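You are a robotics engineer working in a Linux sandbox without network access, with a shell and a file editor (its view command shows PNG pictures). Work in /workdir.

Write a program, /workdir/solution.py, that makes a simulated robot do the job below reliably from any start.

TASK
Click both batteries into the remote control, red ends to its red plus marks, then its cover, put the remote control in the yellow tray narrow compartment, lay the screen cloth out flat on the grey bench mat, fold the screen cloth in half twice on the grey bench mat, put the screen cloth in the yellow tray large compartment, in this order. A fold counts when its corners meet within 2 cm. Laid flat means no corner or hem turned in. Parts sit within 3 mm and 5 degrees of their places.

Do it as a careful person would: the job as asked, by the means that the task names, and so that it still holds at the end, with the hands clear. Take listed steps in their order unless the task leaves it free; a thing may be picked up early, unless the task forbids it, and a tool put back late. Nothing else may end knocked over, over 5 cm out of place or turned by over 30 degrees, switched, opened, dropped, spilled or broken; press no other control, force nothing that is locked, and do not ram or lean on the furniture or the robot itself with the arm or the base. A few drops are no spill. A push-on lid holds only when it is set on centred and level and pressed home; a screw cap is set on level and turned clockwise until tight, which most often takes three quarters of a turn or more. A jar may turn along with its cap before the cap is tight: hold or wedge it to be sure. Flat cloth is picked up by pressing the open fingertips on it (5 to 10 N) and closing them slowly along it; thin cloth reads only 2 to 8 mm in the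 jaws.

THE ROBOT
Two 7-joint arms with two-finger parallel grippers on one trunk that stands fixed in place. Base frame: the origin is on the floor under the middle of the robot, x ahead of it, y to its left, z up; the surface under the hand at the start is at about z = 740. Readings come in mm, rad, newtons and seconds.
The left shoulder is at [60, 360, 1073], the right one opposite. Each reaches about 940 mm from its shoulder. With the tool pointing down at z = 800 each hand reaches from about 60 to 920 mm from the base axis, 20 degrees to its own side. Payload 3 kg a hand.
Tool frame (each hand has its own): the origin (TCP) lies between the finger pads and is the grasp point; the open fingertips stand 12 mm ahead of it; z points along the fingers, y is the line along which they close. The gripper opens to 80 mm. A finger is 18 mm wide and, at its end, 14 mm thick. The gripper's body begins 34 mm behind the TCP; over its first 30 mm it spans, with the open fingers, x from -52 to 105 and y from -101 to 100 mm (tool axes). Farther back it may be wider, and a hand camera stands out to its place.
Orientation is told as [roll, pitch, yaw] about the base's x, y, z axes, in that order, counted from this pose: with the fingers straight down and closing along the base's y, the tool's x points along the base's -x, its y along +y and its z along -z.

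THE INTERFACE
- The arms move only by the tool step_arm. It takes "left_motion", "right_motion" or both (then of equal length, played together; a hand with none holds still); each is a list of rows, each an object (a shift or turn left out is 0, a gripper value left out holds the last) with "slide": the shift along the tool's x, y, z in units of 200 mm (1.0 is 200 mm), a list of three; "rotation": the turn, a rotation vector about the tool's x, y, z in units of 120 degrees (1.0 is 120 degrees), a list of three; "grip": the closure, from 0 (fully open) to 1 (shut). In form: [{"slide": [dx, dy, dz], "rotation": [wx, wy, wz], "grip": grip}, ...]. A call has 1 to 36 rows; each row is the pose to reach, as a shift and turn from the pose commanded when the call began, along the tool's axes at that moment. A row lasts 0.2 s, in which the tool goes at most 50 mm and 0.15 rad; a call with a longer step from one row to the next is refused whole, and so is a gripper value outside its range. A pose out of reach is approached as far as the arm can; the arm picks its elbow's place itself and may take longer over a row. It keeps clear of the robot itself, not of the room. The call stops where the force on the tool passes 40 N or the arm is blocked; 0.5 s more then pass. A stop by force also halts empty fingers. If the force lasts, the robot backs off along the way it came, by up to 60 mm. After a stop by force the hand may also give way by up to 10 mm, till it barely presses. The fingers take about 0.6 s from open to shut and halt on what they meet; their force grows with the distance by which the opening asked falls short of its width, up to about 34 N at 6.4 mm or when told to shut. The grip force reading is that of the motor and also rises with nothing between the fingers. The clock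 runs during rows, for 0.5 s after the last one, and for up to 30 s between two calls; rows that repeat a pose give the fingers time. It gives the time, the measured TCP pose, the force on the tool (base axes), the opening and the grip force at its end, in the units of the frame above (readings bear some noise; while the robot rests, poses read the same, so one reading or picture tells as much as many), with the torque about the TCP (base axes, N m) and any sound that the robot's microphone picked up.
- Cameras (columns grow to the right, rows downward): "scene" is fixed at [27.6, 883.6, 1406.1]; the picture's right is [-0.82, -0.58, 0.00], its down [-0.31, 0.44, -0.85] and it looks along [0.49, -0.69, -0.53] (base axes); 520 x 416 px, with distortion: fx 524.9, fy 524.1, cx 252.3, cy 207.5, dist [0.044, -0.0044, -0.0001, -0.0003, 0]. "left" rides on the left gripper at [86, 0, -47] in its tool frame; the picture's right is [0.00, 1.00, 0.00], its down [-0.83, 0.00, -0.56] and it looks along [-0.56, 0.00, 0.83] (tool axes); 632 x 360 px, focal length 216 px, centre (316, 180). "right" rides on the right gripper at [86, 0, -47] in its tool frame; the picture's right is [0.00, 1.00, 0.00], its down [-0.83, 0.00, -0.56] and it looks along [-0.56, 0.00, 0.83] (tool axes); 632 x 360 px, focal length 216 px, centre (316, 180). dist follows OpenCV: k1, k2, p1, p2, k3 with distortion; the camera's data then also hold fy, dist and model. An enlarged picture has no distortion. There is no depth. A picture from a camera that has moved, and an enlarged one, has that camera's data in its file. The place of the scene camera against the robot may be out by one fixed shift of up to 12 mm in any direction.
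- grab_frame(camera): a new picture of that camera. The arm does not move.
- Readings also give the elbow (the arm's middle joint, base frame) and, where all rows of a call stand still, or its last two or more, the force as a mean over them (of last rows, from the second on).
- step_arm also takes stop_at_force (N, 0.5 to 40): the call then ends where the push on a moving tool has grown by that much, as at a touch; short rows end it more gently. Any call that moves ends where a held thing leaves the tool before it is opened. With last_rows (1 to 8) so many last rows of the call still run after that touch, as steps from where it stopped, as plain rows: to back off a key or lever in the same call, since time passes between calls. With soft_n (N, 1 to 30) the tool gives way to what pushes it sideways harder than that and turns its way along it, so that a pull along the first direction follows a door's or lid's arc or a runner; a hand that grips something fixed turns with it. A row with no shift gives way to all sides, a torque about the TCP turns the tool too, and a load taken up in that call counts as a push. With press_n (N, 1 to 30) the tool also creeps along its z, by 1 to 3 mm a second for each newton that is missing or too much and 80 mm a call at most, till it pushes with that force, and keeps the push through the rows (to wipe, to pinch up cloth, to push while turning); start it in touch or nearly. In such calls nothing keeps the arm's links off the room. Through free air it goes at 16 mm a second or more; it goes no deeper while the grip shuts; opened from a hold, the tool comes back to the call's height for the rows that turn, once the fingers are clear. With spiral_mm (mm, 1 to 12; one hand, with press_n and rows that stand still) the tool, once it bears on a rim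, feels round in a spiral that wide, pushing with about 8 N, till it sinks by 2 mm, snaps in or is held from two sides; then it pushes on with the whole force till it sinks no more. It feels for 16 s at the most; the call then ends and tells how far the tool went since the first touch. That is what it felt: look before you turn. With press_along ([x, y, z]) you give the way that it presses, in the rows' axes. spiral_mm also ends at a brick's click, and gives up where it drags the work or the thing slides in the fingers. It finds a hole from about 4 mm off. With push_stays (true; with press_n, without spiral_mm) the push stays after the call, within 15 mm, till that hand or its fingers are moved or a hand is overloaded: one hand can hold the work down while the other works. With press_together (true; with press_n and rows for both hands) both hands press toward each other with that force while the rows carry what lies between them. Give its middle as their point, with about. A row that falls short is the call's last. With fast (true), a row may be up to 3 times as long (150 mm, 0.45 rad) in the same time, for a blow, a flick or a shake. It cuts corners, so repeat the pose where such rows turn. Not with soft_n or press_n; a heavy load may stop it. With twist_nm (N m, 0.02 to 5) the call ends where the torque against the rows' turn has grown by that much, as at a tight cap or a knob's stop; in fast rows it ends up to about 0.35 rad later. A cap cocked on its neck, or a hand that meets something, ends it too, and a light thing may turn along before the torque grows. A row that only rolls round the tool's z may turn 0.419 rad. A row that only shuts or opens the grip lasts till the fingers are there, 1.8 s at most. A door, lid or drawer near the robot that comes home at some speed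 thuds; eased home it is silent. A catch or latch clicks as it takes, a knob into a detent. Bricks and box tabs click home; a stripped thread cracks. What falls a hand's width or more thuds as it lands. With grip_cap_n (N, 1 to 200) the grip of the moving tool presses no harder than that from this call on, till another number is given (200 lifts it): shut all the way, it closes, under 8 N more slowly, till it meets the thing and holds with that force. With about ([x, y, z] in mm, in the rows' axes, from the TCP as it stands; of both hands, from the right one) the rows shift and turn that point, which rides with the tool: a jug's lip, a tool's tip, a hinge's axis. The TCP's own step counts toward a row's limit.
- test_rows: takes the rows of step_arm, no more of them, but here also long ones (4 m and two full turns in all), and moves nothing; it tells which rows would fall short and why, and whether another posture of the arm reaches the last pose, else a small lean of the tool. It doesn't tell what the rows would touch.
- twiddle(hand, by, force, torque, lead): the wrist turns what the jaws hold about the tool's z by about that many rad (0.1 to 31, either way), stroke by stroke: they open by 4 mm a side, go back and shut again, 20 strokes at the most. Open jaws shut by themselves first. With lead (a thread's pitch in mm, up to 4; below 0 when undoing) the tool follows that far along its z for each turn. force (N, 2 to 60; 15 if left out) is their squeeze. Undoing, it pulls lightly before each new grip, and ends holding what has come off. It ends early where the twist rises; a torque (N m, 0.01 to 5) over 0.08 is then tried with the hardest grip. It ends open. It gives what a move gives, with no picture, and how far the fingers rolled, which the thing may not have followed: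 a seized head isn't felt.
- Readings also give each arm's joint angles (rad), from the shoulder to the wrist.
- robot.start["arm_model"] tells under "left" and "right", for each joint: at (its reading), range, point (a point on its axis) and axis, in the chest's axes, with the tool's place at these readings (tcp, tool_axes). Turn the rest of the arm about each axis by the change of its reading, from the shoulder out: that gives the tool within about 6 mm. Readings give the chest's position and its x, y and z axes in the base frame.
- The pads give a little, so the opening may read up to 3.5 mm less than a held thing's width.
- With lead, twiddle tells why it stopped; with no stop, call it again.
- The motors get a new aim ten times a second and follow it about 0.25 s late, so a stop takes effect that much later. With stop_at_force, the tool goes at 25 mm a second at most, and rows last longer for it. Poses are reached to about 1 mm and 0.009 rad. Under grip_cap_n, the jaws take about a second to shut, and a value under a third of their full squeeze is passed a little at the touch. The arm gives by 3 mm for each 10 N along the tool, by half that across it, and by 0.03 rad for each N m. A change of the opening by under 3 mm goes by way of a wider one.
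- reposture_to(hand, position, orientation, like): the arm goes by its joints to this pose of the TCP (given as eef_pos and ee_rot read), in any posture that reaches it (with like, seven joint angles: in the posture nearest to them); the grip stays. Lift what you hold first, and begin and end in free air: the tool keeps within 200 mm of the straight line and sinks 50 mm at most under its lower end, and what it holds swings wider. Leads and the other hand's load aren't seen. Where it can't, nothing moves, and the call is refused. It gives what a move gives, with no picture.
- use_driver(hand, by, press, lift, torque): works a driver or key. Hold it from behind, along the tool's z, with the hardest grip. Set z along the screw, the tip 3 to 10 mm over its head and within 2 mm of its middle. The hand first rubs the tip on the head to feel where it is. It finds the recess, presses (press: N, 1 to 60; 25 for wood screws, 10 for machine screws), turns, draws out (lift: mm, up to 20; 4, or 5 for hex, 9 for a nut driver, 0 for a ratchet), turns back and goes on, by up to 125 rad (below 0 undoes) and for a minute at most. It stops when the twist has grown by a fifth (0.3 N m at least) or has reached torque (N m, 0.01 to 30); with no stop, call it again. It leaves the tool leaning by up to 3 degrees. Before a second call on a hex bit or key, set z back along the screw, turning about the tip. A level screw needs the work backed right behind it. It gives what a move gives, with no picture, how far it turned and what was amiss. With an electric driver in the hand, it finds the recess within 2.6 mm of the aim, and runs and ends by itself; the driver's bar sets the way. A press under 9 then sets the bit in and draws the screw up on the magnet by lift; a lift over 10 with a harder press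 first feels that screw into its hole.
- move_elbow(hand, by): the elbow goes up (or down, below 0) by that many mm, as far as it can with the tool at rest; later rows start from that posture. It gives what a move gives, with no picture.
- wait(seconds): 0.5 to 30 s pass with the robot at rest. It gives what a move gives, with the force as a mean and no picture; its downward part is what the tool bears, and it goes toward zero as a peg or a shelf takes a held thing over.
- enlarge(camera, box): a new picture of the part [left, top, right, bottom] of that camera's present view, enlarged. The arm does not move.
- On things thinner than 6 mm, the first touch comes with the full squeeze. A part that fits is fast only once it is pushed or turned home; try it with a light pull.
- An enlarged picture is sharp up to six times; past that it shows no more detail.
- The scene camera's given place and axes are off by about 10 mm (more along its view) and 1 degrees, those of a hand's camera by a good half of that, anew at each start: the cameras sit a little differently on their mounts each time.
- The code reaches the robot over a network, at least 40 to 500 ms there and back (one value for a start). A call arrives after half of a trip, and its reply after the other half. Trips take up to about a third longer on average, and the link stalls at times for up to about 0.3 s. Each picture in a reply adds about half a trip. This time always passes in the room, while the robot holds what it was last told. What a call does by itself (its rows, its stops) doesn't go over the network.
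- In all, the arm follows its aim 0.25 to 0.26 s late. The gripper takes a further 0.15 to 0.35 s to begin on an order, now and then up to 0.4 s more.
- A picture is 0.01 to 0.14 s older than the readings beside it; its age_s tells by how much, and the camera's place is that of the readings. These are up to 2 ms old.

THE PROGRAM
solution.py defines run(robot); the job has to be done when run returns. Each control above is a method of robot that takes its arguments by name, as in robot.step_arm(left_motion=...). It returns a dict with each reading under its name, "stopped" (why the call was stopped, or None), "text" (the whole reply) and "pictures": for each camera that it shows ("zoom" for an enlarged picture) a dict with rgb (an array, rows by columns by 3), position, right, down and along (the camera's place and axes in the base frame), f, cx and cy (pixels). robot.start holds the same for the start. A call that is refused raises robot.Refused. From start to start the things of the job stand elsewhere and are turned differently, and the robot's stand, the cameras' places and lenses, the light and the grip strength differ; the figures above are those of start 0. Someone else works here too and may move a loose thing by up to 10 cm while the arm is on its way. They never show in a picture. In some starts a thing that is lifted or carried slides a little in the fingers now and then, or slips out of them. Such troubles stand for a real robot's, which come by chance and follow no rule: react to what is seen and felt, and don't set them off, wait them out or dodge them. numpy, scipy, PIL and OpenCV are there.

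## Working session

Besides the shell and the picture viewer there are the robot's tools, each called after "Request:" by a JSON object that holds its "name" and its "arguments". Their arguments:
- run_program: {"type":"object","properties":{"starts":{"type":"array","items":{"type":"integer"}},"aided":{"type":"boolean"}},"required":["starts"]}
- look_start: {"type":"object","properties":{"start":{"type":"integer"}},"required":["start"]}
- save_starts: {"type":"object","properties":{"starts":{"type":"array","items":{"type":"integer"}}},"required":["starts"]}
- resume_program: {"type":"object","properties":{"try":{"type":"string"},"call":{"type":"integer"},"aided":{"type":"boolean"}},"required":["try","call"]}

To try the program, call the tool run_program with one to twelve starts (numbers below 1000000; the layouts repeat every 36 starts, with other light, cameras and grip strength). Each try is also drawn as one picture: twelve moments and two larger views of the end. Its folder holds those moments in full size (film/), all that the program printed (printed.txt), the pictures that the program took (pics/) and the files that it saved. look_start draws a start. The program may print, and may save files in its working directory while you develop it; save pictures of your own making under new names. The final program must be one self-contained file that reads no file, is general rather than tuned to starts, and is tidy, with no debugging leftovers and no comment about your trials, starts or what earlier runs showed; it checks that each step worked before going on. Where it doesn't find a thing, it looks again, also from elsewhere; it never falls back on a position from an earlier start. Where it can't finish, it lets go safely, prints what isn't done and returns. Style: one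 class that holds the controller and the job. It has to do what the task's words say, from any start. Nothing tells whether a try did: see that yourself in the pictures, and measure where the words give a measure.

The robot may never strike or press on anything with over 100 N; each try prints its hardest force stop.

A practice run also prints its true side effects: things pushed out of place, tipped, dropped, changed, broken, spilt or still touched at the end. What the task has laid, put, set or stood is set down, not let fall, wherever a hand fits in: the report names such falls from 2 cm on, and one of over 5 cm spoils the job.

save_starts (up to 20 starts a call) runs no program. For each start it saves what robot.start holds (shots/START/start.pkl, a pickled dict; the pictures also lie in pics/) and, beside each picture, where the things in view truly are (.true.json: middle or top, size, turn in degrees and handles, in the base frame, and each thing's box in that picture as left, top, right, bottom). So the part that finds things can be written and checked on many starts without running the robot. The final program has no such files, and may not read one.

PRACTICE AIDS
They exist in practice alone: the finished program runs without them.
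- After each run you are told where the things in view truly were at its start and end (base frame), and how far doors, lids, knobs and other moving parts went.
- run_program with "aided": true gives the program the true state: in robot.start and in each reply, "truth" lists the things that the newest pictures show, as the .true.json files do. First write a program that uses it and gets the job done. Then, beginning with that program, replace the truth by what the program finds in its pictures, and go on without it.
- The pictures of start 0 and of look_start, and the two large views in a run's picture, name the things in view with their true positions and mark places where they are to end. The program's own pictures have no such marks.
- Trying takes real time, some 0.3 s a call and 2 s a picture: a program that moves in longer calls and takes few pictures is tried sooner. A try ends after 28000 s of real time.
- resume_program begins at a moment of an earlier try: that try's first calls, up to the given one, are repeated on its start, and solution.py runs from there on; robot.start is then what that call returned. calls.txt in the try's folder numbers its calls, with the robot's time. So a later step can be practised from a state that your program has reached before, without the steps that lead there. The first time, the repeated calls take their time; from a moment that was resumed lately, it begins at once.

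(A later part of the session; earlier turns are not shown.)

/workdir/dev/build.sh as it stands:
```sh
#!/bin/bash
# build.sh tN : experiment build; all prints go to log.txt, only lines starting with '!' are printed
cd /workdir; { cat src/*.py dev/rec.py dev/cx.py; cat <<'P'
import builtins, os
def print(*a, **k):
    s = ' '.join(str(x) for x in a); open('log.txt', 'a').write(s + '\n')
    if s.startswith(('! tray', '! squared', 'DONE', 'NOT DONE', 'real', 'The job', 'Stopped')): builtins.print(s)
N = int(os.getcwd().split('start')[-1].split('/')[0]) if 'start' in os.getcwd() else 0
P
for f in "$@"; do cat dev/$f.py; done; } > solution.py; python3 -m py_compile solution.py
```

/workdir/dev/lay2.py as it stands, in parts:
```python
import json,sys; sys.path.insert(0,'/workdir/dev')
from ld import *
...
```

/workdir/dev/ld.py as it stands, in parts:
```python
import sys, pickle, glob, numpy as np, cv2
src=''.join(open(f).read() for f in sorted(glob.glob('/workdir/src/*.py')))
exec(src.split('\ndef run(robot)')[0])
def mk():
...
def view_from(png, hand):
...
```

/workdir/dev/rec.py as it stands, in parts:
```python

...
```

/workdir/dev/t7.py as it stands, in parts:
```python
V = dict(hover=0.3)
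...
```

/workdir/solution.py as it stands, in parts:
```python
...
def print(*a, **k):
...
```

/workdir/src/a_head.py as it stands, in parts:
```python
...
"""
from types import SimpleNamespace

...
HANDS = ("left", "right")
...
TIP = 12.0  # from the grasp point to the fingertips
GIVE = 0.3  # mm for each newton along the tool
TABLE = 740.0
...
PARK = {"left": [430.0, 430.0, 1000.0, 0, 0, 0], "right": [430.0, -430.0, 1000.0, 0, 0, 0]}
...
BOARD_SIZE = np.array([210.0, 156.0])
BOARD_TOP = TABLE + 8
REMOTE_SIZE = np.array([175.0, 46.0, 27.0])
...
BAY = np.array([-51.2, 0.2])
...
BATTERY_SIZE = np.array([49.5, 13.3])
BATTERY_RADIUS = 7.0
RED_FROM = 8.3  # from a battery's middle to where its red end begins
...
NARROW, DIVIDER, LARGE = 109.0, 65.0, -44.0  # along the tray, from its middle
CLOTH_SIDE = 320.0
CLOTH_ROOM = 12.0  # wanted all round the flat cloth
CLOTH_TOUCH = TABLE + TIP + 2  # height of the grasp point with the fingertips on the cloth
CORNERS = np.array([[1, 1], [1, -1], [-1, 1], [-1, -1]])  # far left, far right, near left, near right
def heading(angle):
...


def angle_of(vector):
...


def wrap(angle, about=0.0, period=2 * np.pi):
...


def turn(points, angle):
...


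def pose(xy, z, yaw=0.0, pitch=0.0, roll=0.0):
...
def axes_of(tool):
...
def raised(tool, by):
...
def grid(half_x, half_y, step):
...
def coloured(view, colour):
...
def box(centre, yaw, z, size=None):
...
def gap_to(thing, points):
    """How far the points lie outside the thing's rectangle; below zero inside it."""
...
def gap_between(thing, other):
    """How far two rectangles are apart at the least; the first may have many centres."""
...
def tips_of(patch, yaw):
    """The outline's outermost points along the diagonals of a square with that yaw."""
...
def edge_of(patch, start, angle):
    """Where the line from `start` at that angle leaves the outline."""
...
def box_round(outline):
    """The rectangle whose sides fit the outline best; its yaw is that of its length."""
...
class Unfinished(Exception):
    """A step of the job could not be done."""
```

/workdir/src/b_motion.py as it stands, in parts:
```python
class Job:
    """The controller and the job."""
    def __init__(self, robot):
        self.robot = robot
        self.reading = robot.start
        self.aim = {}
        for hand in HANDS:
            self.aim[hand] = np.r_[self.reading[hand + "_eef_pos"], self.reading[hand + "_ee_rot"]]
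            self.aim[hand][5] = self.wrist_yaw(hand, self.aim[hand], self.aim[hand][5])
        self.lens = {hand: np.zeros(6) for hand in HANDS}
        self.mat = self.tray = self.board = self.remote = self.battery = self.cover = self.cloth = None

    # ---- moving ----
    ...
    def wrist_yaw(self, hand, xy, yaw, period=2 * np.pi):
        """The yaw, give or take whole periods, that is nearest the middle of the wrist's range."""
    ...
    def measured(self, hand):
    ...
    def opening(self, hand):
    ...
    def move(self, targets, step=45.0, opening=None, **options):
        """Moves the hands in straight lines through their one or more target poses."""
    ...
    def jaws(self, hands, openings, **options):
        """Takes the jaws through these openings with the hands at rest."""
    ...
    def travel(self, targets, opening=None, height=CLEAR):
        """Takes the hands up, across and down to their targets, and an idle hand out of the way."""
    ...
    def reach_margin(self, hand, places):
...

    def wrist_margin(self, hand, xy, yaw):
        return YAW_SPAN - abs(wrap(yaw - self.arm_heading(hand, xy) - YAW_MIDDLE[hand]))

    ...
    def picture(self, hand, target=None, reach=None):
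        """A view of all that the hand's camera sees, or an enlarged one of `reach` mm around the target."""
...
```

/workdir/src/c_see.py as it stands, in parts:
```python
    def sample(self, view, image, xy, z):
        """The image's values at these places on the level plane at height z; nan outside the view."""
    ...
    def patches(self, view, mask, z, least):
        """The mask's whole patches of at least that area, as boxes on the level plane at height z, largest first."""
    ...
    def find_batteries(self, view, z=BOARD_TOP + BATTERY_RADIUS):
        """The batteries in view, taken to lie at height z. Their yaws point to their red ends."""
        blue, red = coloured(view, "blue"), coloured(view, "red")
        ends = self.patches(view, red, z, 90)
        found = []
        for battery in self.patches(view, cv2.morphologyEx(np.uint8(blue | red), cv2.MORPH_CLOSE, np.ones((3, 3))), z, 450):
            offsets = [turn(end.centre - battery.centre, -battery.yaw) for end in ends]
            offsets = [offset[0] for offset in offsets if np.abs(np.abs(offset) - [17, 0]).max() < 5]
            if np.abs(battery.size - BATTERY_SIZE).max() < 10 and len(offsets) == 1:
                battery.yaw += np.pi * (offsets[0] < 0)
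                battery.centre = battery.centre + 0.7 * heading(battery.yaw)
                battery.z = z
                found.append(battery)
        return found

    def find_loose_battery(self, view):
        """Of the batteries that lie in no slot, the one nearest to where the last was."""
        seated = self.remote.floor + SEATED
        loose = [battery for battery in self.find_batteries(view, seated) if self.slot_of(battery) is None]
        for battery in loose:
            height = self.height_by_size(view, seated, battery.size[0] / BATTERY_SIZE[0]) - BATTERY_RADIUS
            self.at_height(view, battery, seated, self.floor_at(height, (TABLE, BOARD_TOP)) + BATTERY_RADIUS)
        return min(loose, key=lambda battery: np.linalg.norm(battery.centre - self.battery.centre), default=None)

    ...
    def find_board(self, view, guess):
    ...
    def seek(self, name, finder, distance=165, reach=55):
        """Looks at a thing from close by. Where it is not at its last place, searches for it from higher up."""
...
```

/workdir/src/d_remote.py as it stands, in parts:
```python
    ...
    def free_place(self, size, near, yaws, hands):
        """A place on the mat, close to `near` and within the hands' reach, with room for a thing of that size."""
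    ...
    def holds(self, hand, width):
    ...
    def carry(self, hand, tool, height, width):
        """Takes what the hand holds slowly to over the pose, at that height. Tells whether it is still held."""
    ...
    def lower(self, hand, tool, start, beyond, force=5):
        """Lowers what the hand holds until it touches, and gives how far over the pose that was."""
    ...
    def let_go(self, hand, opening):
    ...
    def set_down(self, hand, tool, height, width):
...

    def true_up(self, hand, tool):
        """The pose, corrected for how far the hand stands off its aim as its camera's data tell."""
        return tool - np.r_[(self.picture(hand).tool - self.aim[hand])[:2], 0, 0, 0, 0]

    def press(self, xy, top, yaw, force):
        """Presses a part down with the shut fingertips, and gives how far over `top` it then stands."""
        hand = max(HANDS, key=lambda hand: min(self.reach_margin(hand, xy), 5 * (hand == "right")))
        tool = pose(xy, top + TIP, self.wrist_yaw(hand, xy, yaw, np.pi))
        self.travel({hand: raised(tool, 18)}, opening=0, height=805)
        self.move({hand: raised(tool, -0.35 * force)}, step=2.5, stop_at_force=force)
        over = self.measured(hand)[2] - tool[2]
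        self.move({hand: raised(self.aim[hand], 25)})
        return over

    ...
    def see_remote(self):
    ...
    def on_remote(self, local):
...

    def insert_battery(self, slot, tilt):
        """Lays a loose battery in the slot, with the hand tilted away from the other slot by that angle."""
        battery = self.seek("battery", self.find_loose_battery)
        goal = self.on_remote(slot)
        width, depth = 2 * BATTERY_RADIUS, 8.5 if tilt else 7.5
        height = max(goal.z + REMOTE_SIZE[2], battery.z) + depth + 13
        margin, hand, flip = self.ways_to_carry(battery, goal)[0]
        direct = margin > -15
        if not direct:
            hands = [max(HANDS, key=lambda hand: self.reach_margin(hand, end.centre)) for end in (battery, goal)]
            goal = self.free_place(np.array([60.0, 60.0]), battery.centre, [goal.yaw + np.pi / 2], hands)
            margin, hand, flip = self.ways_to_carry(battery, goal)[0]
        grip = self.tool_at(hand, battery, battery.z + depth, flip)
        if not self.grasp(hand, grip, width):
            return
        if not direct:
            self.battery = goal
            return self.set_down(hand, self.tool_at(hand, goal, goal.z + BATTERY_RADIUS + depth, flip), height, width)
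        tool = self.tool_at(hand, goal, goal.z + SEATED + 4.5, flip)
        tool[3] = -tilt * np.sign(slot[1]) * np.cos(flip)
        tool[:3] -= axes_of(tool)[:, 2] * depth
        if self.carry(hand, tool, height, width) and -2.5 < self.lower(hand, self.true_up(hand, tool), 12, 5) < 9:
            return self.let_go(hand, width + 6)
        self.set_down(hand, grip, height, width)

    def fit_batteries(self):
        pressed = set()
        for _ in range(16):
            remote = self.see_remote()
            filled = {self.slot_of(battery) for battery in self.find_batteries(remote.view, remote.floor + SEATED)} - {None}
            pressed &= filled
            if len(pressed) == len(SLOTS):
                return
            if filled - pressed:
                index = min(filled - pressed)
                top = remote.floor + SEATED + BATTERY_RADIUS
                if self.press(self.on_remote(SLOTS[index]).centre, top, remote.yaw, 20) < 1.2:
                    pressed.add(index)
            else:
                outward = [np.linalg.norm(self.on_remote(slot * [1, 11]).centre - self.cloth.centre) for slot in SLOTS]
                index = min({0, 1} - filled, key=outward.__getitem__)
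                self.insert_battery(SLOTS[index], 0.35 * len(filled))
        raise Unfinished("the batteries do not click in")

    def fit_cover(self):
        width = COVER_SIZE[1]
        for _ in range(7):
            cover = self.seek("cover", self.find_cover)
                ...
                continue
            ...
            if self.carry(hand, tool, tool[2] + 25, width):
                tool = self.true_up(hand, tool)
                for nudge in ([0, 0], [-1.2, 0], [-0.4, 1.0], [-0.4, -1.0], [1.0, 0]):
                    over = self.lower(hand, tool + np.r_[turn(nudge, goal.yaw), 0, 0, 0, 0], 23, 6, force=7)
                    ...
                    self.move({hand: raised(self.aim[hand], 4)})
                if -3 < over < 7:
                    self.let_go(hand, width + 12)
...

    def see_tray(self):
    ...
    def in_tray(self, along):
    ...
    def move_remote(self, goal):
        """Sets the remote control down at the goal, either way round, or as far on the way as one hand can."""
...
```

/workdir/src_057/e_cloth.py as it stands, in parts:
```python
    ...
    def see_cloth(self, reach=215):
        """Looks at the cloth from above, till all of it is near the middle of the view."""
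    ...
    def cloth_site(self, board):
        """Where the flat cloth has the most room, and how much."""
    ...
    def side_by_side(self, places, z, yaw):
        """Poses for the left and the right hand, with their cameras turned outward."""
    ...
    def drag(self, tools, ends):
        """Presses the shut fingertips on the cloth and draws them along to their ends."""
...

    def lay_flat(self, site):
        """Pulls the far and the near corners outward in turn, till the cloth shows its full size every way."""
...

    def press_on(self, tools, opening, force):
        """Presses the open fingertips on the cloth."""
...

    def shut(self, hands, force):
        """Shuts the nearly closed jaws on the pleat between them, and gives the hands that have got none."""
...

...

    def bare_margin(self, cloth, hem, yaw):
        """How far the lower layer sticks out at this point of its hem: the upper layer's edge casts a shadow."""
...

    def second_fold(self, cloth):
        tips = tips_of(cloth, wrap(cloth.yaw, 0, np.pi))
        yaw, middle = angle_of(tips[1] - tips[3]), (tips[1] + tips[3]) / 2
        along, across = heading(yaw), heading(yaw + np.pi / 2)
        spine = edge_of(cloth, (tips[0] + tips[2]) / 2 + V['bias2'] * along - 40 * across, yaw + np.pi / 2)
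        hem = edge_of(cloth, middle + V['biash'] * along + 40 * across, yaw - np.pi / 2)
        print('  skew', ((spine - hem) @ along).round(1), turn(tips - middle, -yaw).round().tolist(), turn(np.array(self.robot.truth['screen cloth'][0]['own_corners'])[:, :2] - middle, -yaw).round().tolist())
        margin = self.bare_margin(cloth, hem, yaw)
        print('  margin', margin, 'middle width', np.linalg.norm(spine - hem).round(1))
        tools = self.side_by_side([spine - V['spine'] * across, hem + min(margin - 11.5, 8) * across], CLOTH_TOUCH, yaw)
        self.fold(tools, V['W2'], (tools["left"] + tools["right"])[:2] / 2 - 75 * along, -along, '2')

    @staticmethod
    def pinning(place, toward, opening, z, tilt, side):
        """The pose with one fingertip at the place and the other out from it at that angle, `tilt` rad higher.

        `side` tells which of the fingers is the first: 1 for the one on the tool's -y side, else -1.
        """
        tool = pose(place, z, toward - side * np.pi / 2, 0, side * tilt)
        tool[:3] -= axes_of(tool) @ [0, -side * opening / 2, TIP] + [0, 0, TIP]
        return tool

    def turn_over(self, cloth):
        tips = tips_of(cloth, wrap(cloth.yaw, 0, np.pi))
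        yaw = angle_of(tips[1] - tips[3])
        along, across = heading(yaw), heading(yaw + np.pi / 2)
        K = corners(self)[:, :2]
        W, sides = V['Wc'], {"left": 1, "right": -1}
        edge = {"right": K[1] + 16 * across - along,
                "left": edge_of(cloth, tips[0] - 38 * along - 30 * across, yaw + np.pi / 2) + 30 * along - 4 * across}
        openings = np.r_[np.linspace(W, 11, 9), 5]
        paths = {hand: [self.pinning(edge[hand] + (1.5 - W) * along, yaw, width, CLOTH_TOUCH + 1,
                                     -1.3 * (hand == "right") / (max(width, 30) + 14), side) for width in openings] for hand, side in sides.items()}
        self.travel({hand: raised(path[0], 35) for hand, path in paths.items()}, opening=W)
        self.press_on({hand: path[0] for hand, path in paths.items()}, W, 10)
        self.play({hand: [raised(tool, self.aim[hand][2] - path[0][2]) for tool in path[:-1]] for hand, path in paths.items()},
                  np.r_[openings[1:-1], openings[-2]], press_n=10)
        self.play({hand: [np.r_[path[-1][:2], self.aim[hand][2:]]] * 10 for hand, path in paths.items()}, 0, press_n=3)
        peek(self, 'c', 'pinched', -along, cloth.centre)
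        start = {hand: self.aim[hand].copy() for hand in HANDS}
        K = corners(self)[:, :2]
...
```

```bash
cd /workdir; cat > dev/ed.py <<'E'
import re
A,B,C,D,E,F=['/workdir/src/'+f for f in ('a_head.py','b_motion.py','c_see.py','d_remote.py','e_cloth.py','f_job.py')]
def sub(f, a, b):
    s=open(f).read()
    if a not in s: print('MISSING', f[13:], a[:80]); return
    open(f,'w').write(s.replace(a,b,1))
def drop(f, pat):
    L=open(f).read().split('\n'); open(f,'w').write('\n'.join(l for l in L if not re.search(pat,l)))
def span(f, a, b, new):
    s=open(f).read()
    if a not in s or (b and b not in s[s.index(a):]): print('MISSING', f[13:], a[:60], b); return
    i=s.index(a); k=s.index(b,i) if b else len(s); open(f,'w').write(s[:i]+new+s[k:])
E
cat > /tmp/e1.py <<'E'
import sys; sys.path.insert(0,'/workdir/dev')
from ed import *
drop(B,r'self\.heard')
sub(B,'self.cover = self.cloth = None','self.cover = self.cloth = None\n        self.board_home = None')
sub(B,'''    def wrist_margin(self, hand, xy, yaw):''','''    def hand_to_touch(self, places):
        return max(HANDS, key=lambda hand: min(self.reach_margin(hand, places), 5 * (hand == "right")))

    def wrist_margin(self, hand, xy, yaw):''')
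span(C,'        blue, red = coloured(view, "blue")','    def find_loose_battery','''        blue, red = (cv2.morphologyEx(np.uint8(coloured(view, colour)), cv2.MORPH_CLOSE, np.ones((3, 3)))
                     for colour in ("blue", "red"))
        found = []
        for body, end in product(self.patches(view, blue, z, 280), self.patches(view, red, z, 90)):
            offset = turn(end.centre - body.centre, -body.yaw)
            if (np.abs(np.abs(offset) - [BATTERY_SIZE[0] / 2, 0]) < [6, 4]).all():
                battery = box_round(np.r_[body.outline, end.outline])
                battery.yaw, battery.z = wrap(battery.yaw, angle_of(end.centre - body.centre), np.pi), z
                battery.centre = battery.centre + 0.7 * heading(battery.yaw)
                if np.abs(battery.size - BATTERY_SIZE).max() < 10:
                    found.append(battery)
        return found

''')
sub(A,'from types import','from itertools import product\nfrom types import')
sub(D,'hand = max(HANDS, key=lambda hand: min(self.reach_margin(hand, xy), 5 * (hand == "right")))','hand = self.hand_to_touch(xy)')
sub(D,'def true_up(self, hand, tool):','def true_up(self, view, tool):')
sub(D,'(self.picture(hand).tool - self.aim[hand])[:2]','(view.tool - self.aim[view.hand])[:2]')
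sub(D,'''    def insert_battery(self, slot, tilt):''','''    def sits_well(self, view, depth, flip):
        """Whether the red end of the held battery still begins where it should between the fingers."""
        spots = [[-np.cos(flip) * (RED_FROM + shift), aside, depth - BATTERY_RADIUS]
                 for shift in (6, -6) for aside in (-3, 0, 3)]
        reds = [self.sample(view, coloured(view, "red"), [spot[:2]], spot[2])[0]
                for spot in view.tool[:3] + spots @ axes_of(view.tool).T]
        return max(reds[:3]) > 0.5 > max(reds[3:])

    def insert_battery(self, slot, tilt):''')
span(D,'        if self.carry(hand, tool, height, width) and -2.5','        self.set_down(hand, grip, height, width)','''        if self.carry(hand, tool, height, width):
            view = self.picture(hand)
            if self.sits_well(view, depth, flip) and -2.5 < self.lower(hand, self.true_up(view, tool), 12, 5) < 9:
                return self.let_go(hand, width + 6)
''')
span(D,'                tool = self.true_up(hand, tool)\n','                if -3 < over < 7:','''                over = self.lower(hand, self.true_up(self.picture(hand), tool), 23, 6, force=6)
                for search in (3, 3, 5):
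                    if 7 < over < 21 and self.holds(hand, width):
                        self.jaws([hand], [0, 0], press_n=10, spiral_mm=search)
                        over = self.measured(hand)[2] - tool[2]
''')
sub(D,'''    def fit_batteries(self):
''','''    def uncover_bay(self):
        """Takes the remote control to a free place if the cloth lies over its bay or in the fingers' way."""
        remote = self.see_remote()
        around = self.on_remote(BAY).centre + turn(grid(25, 30, 2), remote.yaw)
        if np.nanmean(self.sample(remote.view, coloured(remote.view, "orange"), around, remote.z - 8)) > 0.1:
            yaws = remote.yaw + np.arange(4) * np.pi / 4
            self.move_remote(self.free_place(REMOTE_SIZE[:2] + [10, 50], remote.centre, yaws, ["right"]))

    def fit_batteries(self):
        self.uncover_bay()
''')
open(D,'a').write('''
    # ---- the board ----

    def see_board(self):
        return self.seek("board", lambda view: self.find_board(view, self.board), distance=330, reach=140)

    @staticmethod
    def pusher(board, way, distance):
        """Where the fingers begin and end a push of the board at that angle."""
        back = np.abs(heading(way - board.yaw)) @ board.size / 2 + 9
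        return board.centre + np.outer([-back - 12, distance - back], heading(way))

    def push_board(self, way, distance):
        """Slides the board along, with the open fingers behind one of its edges."""
        places = self.pusher(self.board, way, distance)
        hand = self.hand_to_touch(places)
        start, end = (pose(place, TABLE + TIP + 3, self.wrist_yaw(hand, places[0], way, np.pi)) for place in places)
        self.travel({hand: raised(start, 40)}, opening=70)
        self.move({hand: start}, step=10, stop_at_force=8)
        self.move({hand: end}, step=8, stop_at_force=20)
        self.board = box(self.board.centre + distance * heading(way), self.board.yaw, BOARD_TOP, BOARD_SIZE)
        self.move({hand: self.aim[hand] + np.r_[-8 * heading(way), 20, 0, 0, 0]}, step=10)

    def make_room(self):
        """Slides the empty board aside if the flat cloth needs its place. Gives the cloth's site."""
        def merit(push):
            way, distance = push
            moved = box(board.centre + distance * heading(way), board.yaw, BOARD_TOP, BOARD_SIZE)
            there, back = self.pusher(board, way, distance), self.pusher(moved, way + np.pi, distance)
            margins = [self.reach_margin(self.hand_to_touch(places), places) for places in (there, back)]
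            margins += [35 - gap_to(self.mat, back[0]), -50 - gap_to(self.mat, moved.centre)]
            return min(self.cloth_site(moved)[0], CLOTH_ROOM) + 0.3 * min(*margins, 0) - 0.04 * distance

        for attempt in range(3):
            board = self.see_board()
            room, site = self.cloth_site(board)
            if room > CLOTH_ROOM - 4 - 3 * attempt or attempt == 2:
                return site
            self.board_home = self.board_home or board
            away = angle_of(board.centre - site.centre)
            ways = [wrap(board.yaw + quarter, away, np.pi) for quarter in (0, np.pi / 2)]
            self.push_board(*max(product(ways, range(15, 180, 10)), key=merit))

    def restore_board(self):
        home = self.board_home
        for attempt in range(5 if home else 0):
            offset = home.centre - self.see_board().centre
            if np.linalg.norm(offset) < 12 + 5 * attempt:
                return
            way = wrap(home.yaw, angle_of(offset), np.pi / 2)
            self.push_board(way, offset @ heading(way))
        if home:
            raise Unfinished("the board does not slide back")
''')
drop(E,r"print\('  rise")
span(E,'    def lay_flat','    def press_on','''    def is_flat(self, cloth, yaw):
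        """Whether the cloth lies free and shows its full size every way."""
        spans = [np.linalg.norm(edge_of(cloth, start, way) - edge_of(cloth, start, way + np.pi))
                 for way in (yaw, yaw + np.pi / 2)
                 for start in cloth.centre + np.outer(np.linspace(-0.35, 0.35, 7) * cloth.size[1], heading(way + np.pi / 2))]
        return (cloth.area > 0.93 * CLOTH_SIDE ** 2 and min(spans) > CLOTH_SIDE - 20
                and min(gap_between(cloth, thing) for thing in (self.tray, self.board)) > -2)

    def lay_flat(self, site):
        """Pulls the far and then the near corners outward, till the cloth is flat."""
        for pull in range(9):
            cloth = self.see_cloth()
            tips = tips_of(cloth, site.yaw)
            yaw = angle_of(tips[:2].sum(0) - tips[2:].sum(0))
            if pull % 2 == 0 and self.is_flat(cloth, yaw):
                return cloth
            tips = tips_of(cloth, yaw)
            edge, beyond = (slice(2, 4), 0) if pull % 2 else (slice(0, 2), 10)
            inward = (tips.mean(0) - tips) / np.linalg.norm(tips.mean(0) - tips, axis=1, keepdims=True)
            ends = site.centre + turn(CORNERS * (CLOTH_SIDE / 2 - 15) + [beyond, 0], site.yaw)
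            self.drag(self.side_by_side((tips + 28 * inward)[edge], CLOTH_TOUCH, site.yaw), dict(zip(HANDS, ends[edge])))
            self.cloth = site
        raise Unfinished("the cloth does not lie flat")

''')
span(E,'    def shut(','    def bare_margin','''    def shut(self, hands, **options):
        """Shuts the nearly closed jaws on the cloth between them, and gives the hands that have got none."""
        weak = hands
        for attempt in range(3):
            if attempt:
                self.jaws(weak, [max(map(self.opening, weak)) + 7], **options)
            self.jaws(weak, [0] * 6, **options)
            weak = [hand for hand in hands if self.reading[hand + "_grip_force"] < 15 and self.opening(hand) > 1.2]
            if not weak:
                break
        return [hand for hand in hands if self.opening(hand) <= 1.2]

    def pinch(self, tools, force):
        """Gathers a pleat in each hand; a hand that gets none tries again, wider and harder. Tells whether all hold."""
        self.travel({hand: raised(tool, 35) for hand, tool in tools.items()}, opening=50)
        for more in (0, 4, 8):
            width = 50 + 2 * more
            self.press_on(tools, width, force + more)
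            self.jaws(list(tools), np.arange(width - 8, 8, -8), press_n=force + more)
            tools = {hand: tools[hand] for hand in self.shut(list(tools), press_n=force + more)}
            if not tools:
                return True
        return False

    def fold(self, tools, force, way):
        """Lifts the cloth by two points of its fold line, and lays it down doubled with that line leading along `way`."""
        def pair(ahead, z):
            return {hand: pose(tool[:2] + ahead * way, z, tool[5]) for hand, tool in tools.items()}

        held = self.pinch(tools, force)
        if held:
            self.move(pair(0, 785), step=15)
            for ahead, z, step in ((0, 840, 30), (-100, 930, 30), (-100, 900, 30), (-40, 865, 20), (75, 762, 20)):
                self.move(pair(ahead, z), step=step)
        self.jaws(list(tools), [40, 40])
        self.move({hand: raised(self.aim[hand], 80) for hand in tools})
        return held

    def first_fold(self, cloth):
        """Folds the flat cloth into a strip that runs away from the robot, with its hems on the right."""
        tips = tips_of(cloth, wrap(cloth.yaw, 0, np.pi / 2))
        far, near = tips[:2].mean(0), tips[2:].mean(0)
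        yaw, middle = angle_of(far - near), (far + near) / 2
        tools = {hand: pose(middle + side * (CLOTH_SIDE / 2 - 18) * heading(yaw), CLOTH_TOUCH, yaw)
                 for hand, side in zip(HANDS, (1, -1))}
        return self.fold(tools, 10, heading(yaw + np.pi / 2))

''')
span(E,'    def second_fold',None,'''    def second_fold(self, cloth):
        """Folds the strip into a square. The right hand takes the lower layer alone, which carries the upper one."""
        tips = tips_of(cloth, wrap(cloth.yaw, 0, np.pi))
        yaw = angle_of(tips[1] - tips[3])
        along, across = heading(yaw), heading(yaw + np.pi / 2)
        spine = edge_of(cloth, (tips[0] + tips[2]) / 2 + 6 * along - 40 * across, yaw + np.pi / 2)
        hem = edge_of(cloth, (tips[1] + tips[3]) / 2 + 4.5 * along + 40 * across, yaw - np.pi / 2)
        inset = min(self.bare_margin(cloth, hem, yaw) - 11.5, 8)
        return self.fold(self.side_by_side([spine - 2 * across, hem + inset * across], CLOTH_TOUCH, yaw), 8, -along)

    def straddle(self, cloth, lead):
        """Stands the open left fingers just over the mat, either side of the corner that lies at that angle.

        Gives how far they are from its tip.
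        """
        out, aside = turn(cloth.outline - cloth.centre, -lead).T
        depth = next(depth for depth in range(40, 0, -1) if np.ptp(aside[out > out.max() - depth]) < 71)
        span = aside[out > out.max() - depth]
        place = cloth.centre + turn([out.max() - depth + 9, (span.min() + span.max()) / 2], lead)
        tool = pose(place, TABLE + TIP, self.wrist_yaw("left", place, lead, np.pi))
        self.travel({"left": raised(tool, 35)}, opening=78)
        self.press_on({"left": tool}, 78, 2)
        self.move({"left": raised(self.aim["left"], GIVE * self.reading["left_wrist_force"][2] + V['hover'])})
        return depth - 9

    def square_up(self, cloth, lead):
        """Pats the four loose corners together from both sides."""
        self.straddle(cloth, lead)
        self.jaws(["left"], [*range(70, 20, -8), 16, 16])
        self.jaws(["left"], [40, 60, 78])
        self.move({"left": raised(self.aim["left"], 50)})

    def carry_cloth(self, cloth, lead):
        """Clamps the four loose corners together, and lays the cloth along a diagonal of the large compartment."""
        def merit(end):
            places = goal.centre + np.outer([20, 95], heading(end))
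            wrist = min(self.wrist_margin(hand, place, grip[5] + end - lead) for place in places)
            return min(self.reach_margin(hand, places), 200 * wrist - 20, 40) - abs(wrap(end - lead))

        hand, goal = "left", self.in_tray(LARGE)
        depth = self.straddle(cloth, lead)
        self.jaws([hand], np.arange(70, 8, -8))
        if not self.shut([hand]):
            grip = self.aim[hand].copy()
            end = max(goal.yaw + np.pi / 4 + np.arange(4) * np.pi / 2, key=merit)
            yaw = self.wrist_yaw(hand, goal.centre, grip[5] + end - lead)
            rest = goal.centre + (113 - depth) * heading(end)
            self.move({hand: [pose(grip[:2] - back * heading(lead), z, grip[5]) for back, z in ((0, 780), (50, 880), (70, 935))]},
                      step=20)
            self.move({hand: [pose(rest - back * heading(end), z, yaw) for back, z in ((70, 935), (70, 870), (0, 763))]}, step=18)
            self.cloth = goal
        self.jaws([hand], [16, 28, 40, 44])
        self.let_go(hand, 44)

    def fold_cloth(self):
        site = self.make_room()
        self.first_fold(self.lay_flat(site))
        strip = self.see_cloth()
        self.second_fold(strip)
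        self.lead = wrap(strip.yaw, 0, np.pi) - np.pi / 4
        cloth = self.see_cloth(140)
        self.square_up(cloth, wrap(cloth.yaw + np.pi / 4, self.lead, np.pi / 2))

    def stow_cloth(self):
        self.see_tray()
        cloth = self.see_cloth(140)
        self.carry_cloth(cloth, wrap(cloth.yaw + np.pi / 4, self.lead, np.pi / 2))
        self.see_cloth(140)
''')
open(F,'w').write('''
    # ---- the job ----

    def withdraw(self):
        """Sets down whatever a hand still holds, and takes both hands clear."""
        for hand in HANDS:
            if self.reading[hand + "_grip_force"] > 10 and self.opening(hand) > 1.2:
                self.move({hand: np.r_[self.aim[hand][:2], CLOTH_TOUCH + 6, self.aim[hand][3:]]}, step=5, stop_at_force=5)
                self.let_go(hand, min(self.opening(hand) + 14, 80))
        self.travel({hand: np.array(PARK[hand]) for hand in HANDS}, opening=80)

    def work(self):
        steps = [(self.survey, "finding the things"),
                 (self.fit_batteries, "clicking in the batteries"),
                 (self.fit_cover, "clicking on the cover"),
                 (self.stow_remote, "putting the remote control in the tray"),
                 (self.fold_cloth, "laying out and folding the cloth"),
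                 (self.stow_cloth, "putting the cloth in the tray"),
                 (self.restore_board, "leaving the board at its place")]
        try:
            while steps:
                steps[0][0]()
                steps.pop(0)
            print("The job is done.")
        except (Unfinished, self.robot.Refused) as trouble:
            print(f"Stopped: {trouble}. Not done: {'; '.join(name for _, name in steps)}.")
        self.withdraw()


def run(robot):
    Job(robot).work()
''')
E
python3 /tmp/e1.py; grep -n "BAY =\|RED_FROM =\|CLOTH_ROOM =" src/a_head.py; grep -n "print\|V\[" src/*.py; dev/build.sh tr t7
cat > /tmp/t.py <<'E'
import sys; sys.path.insert(0,'/workdir/dev')
from ld import *
j=mk()
for f in ('034_start0/pics/108_zoom','034_start0/pics/040_zoom','034_start6/pics/114_zoom','034_start6/pics/004_zoom','034_start17/pics/004_zoom'):
    v=view_from('/workdir/runs/'+f+'.png','right'); print([(b.centre.round(1),round(np.degrees(b.yaw),1),b.size.round(1)) for b in j.find_batteries(v)])
E
python3 /tmp/t.py
```

```text
39:BAY = np.array([-51.2, 0.2])
45:RED_FROM = 8.3  # from a battery's middle to where its red end begins
51:CLOTH_ROOM = 12.0  # wanted all round the flat cloth
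src/e_cloth.py:156:        self.move({"left": raised(self.aim["left"], GIVE * self.reading["left_wrist_force"][2] + V['hover'])})
src/f_job.py:24:            print("The job is done.")
src/f_job.py:26:            print(f"Stopped: {trouble}. Not done: {'; '.join(name for _, name in steps)}.")
[(array([ 330.5, -256.2]), np.float64(64.2), array([57.1, 16.2])), (array([ 321.7, -276.5]), np.float64(-112.6), array([58.6, 16.2]))]
[(array([ 467.9, -192.9]), np.float64(-116.1), array([50.3, 13.8])), (array([ 435.2, -177.1]), np.float64(63.7), array([50.2, 13.4]))]
[(array([ 405.4, -316.9]), np.float64(90.5), array([52.8, 15. ])), (array([ 387.5, -317.1]), np.float64(91.0), array([52.5, 14.7]))]
[(array([ 461. , -206.3]), np.float64(89.2), array([46.3, 12.4])), (array([ 496.2, -206.3]), np.float64(-88.8), array([46.9, 11.5]))]
[(array([ 573.7, -175.6]), np.float64(12.1), array([48.9, 11.9])), (array([ 581.2, -210. ]), np.float64(-167.7), array([48.9, 12.1]))]
```

```bash
cd /workdir; cat > /tmp/e2.py <<'E'
import sys; sys.path.insert(0,'/workdir/dev')
from ed import *
span(C,'        found = []\n        for body, end in product','    def find_loose_battery','''        ends, found = self.patches(view, red, z, 90), []
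        for body in self.patches(view, blue, z, 280):
            misfits = [np.linalg.norm(np.abs(turn(end.centre - body.centre, -body.yaw)) - [BATTERY_SIZE[0] / 2, 0]) for end in ends]
            if min(misfits, default=np.inf) < 6:
                end = ends[np.argmin(misfits)]
                battery = box_round(np.r_[body.outline, end.outline])
                battery.yaw, battery.z = wrap(battery.yaw, angle_of(end.centre - body.centre), np.pi), z
                battery.centre = battery.centre + 0.7 * heading(battery.yaw)
                if np.abs(battery.size - BATTERY_SIZE).max() < 10:
                    found.append(battery)
        return found

''')
E
python3 /tmp/e2.py; python3 /tmp/t.py | cut -c1-150; dev/build.sh tr t7; cat > dev/lg.sh <<'E'
#!/bin/bash
# lg.sh run [excl]: condensed logs
for n in $(ls -d /workdir/runs/$1_start* | sed 's/.*start//' | sort -n); do echo "== $n v$((n/36%6)) L$((n%36)): $(grep -v -E "${2:-xxxx}" /workdir/runs/$1_start$n/log.txt | sed 's/stops so far.*//; s/^ *//; s/  */ /g; s/ $//' | cut -c1-${3:-130} | tr '\n' '|')"; done
E
```

```text
[(array([ 330.5, -256.2]), np.float64(64.2), array([57.1, 16.2]))]
[(array([ 467.9, -192.9]), np.float64(-116.1), array([50.3, 13.8])), (array([ 435.2, -177.1]), np.float64(63.7), array([50.2, 13.4]))]
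[(array([ 405.4, -316.9]), np.float64(90.5), array([52.8, 15. ])), (array([ 387.5, -317.1]), np.float64(91.0), array([52.5, 14.7]))]
[(array([ 461. , -206.3]), np.float64(89.2), array([46.3, 12.4])), (array([ 496.2, -206.3]), np.float64(-88.8), array([46.9, 11.5]))]
[(array([ 573.7, -175.6]), np.float64(12.1), array([48.9, 11.9])), (array([ 581.2, -210. ]), np.float64(-167.7), array([48.9, 12.1]))]
```

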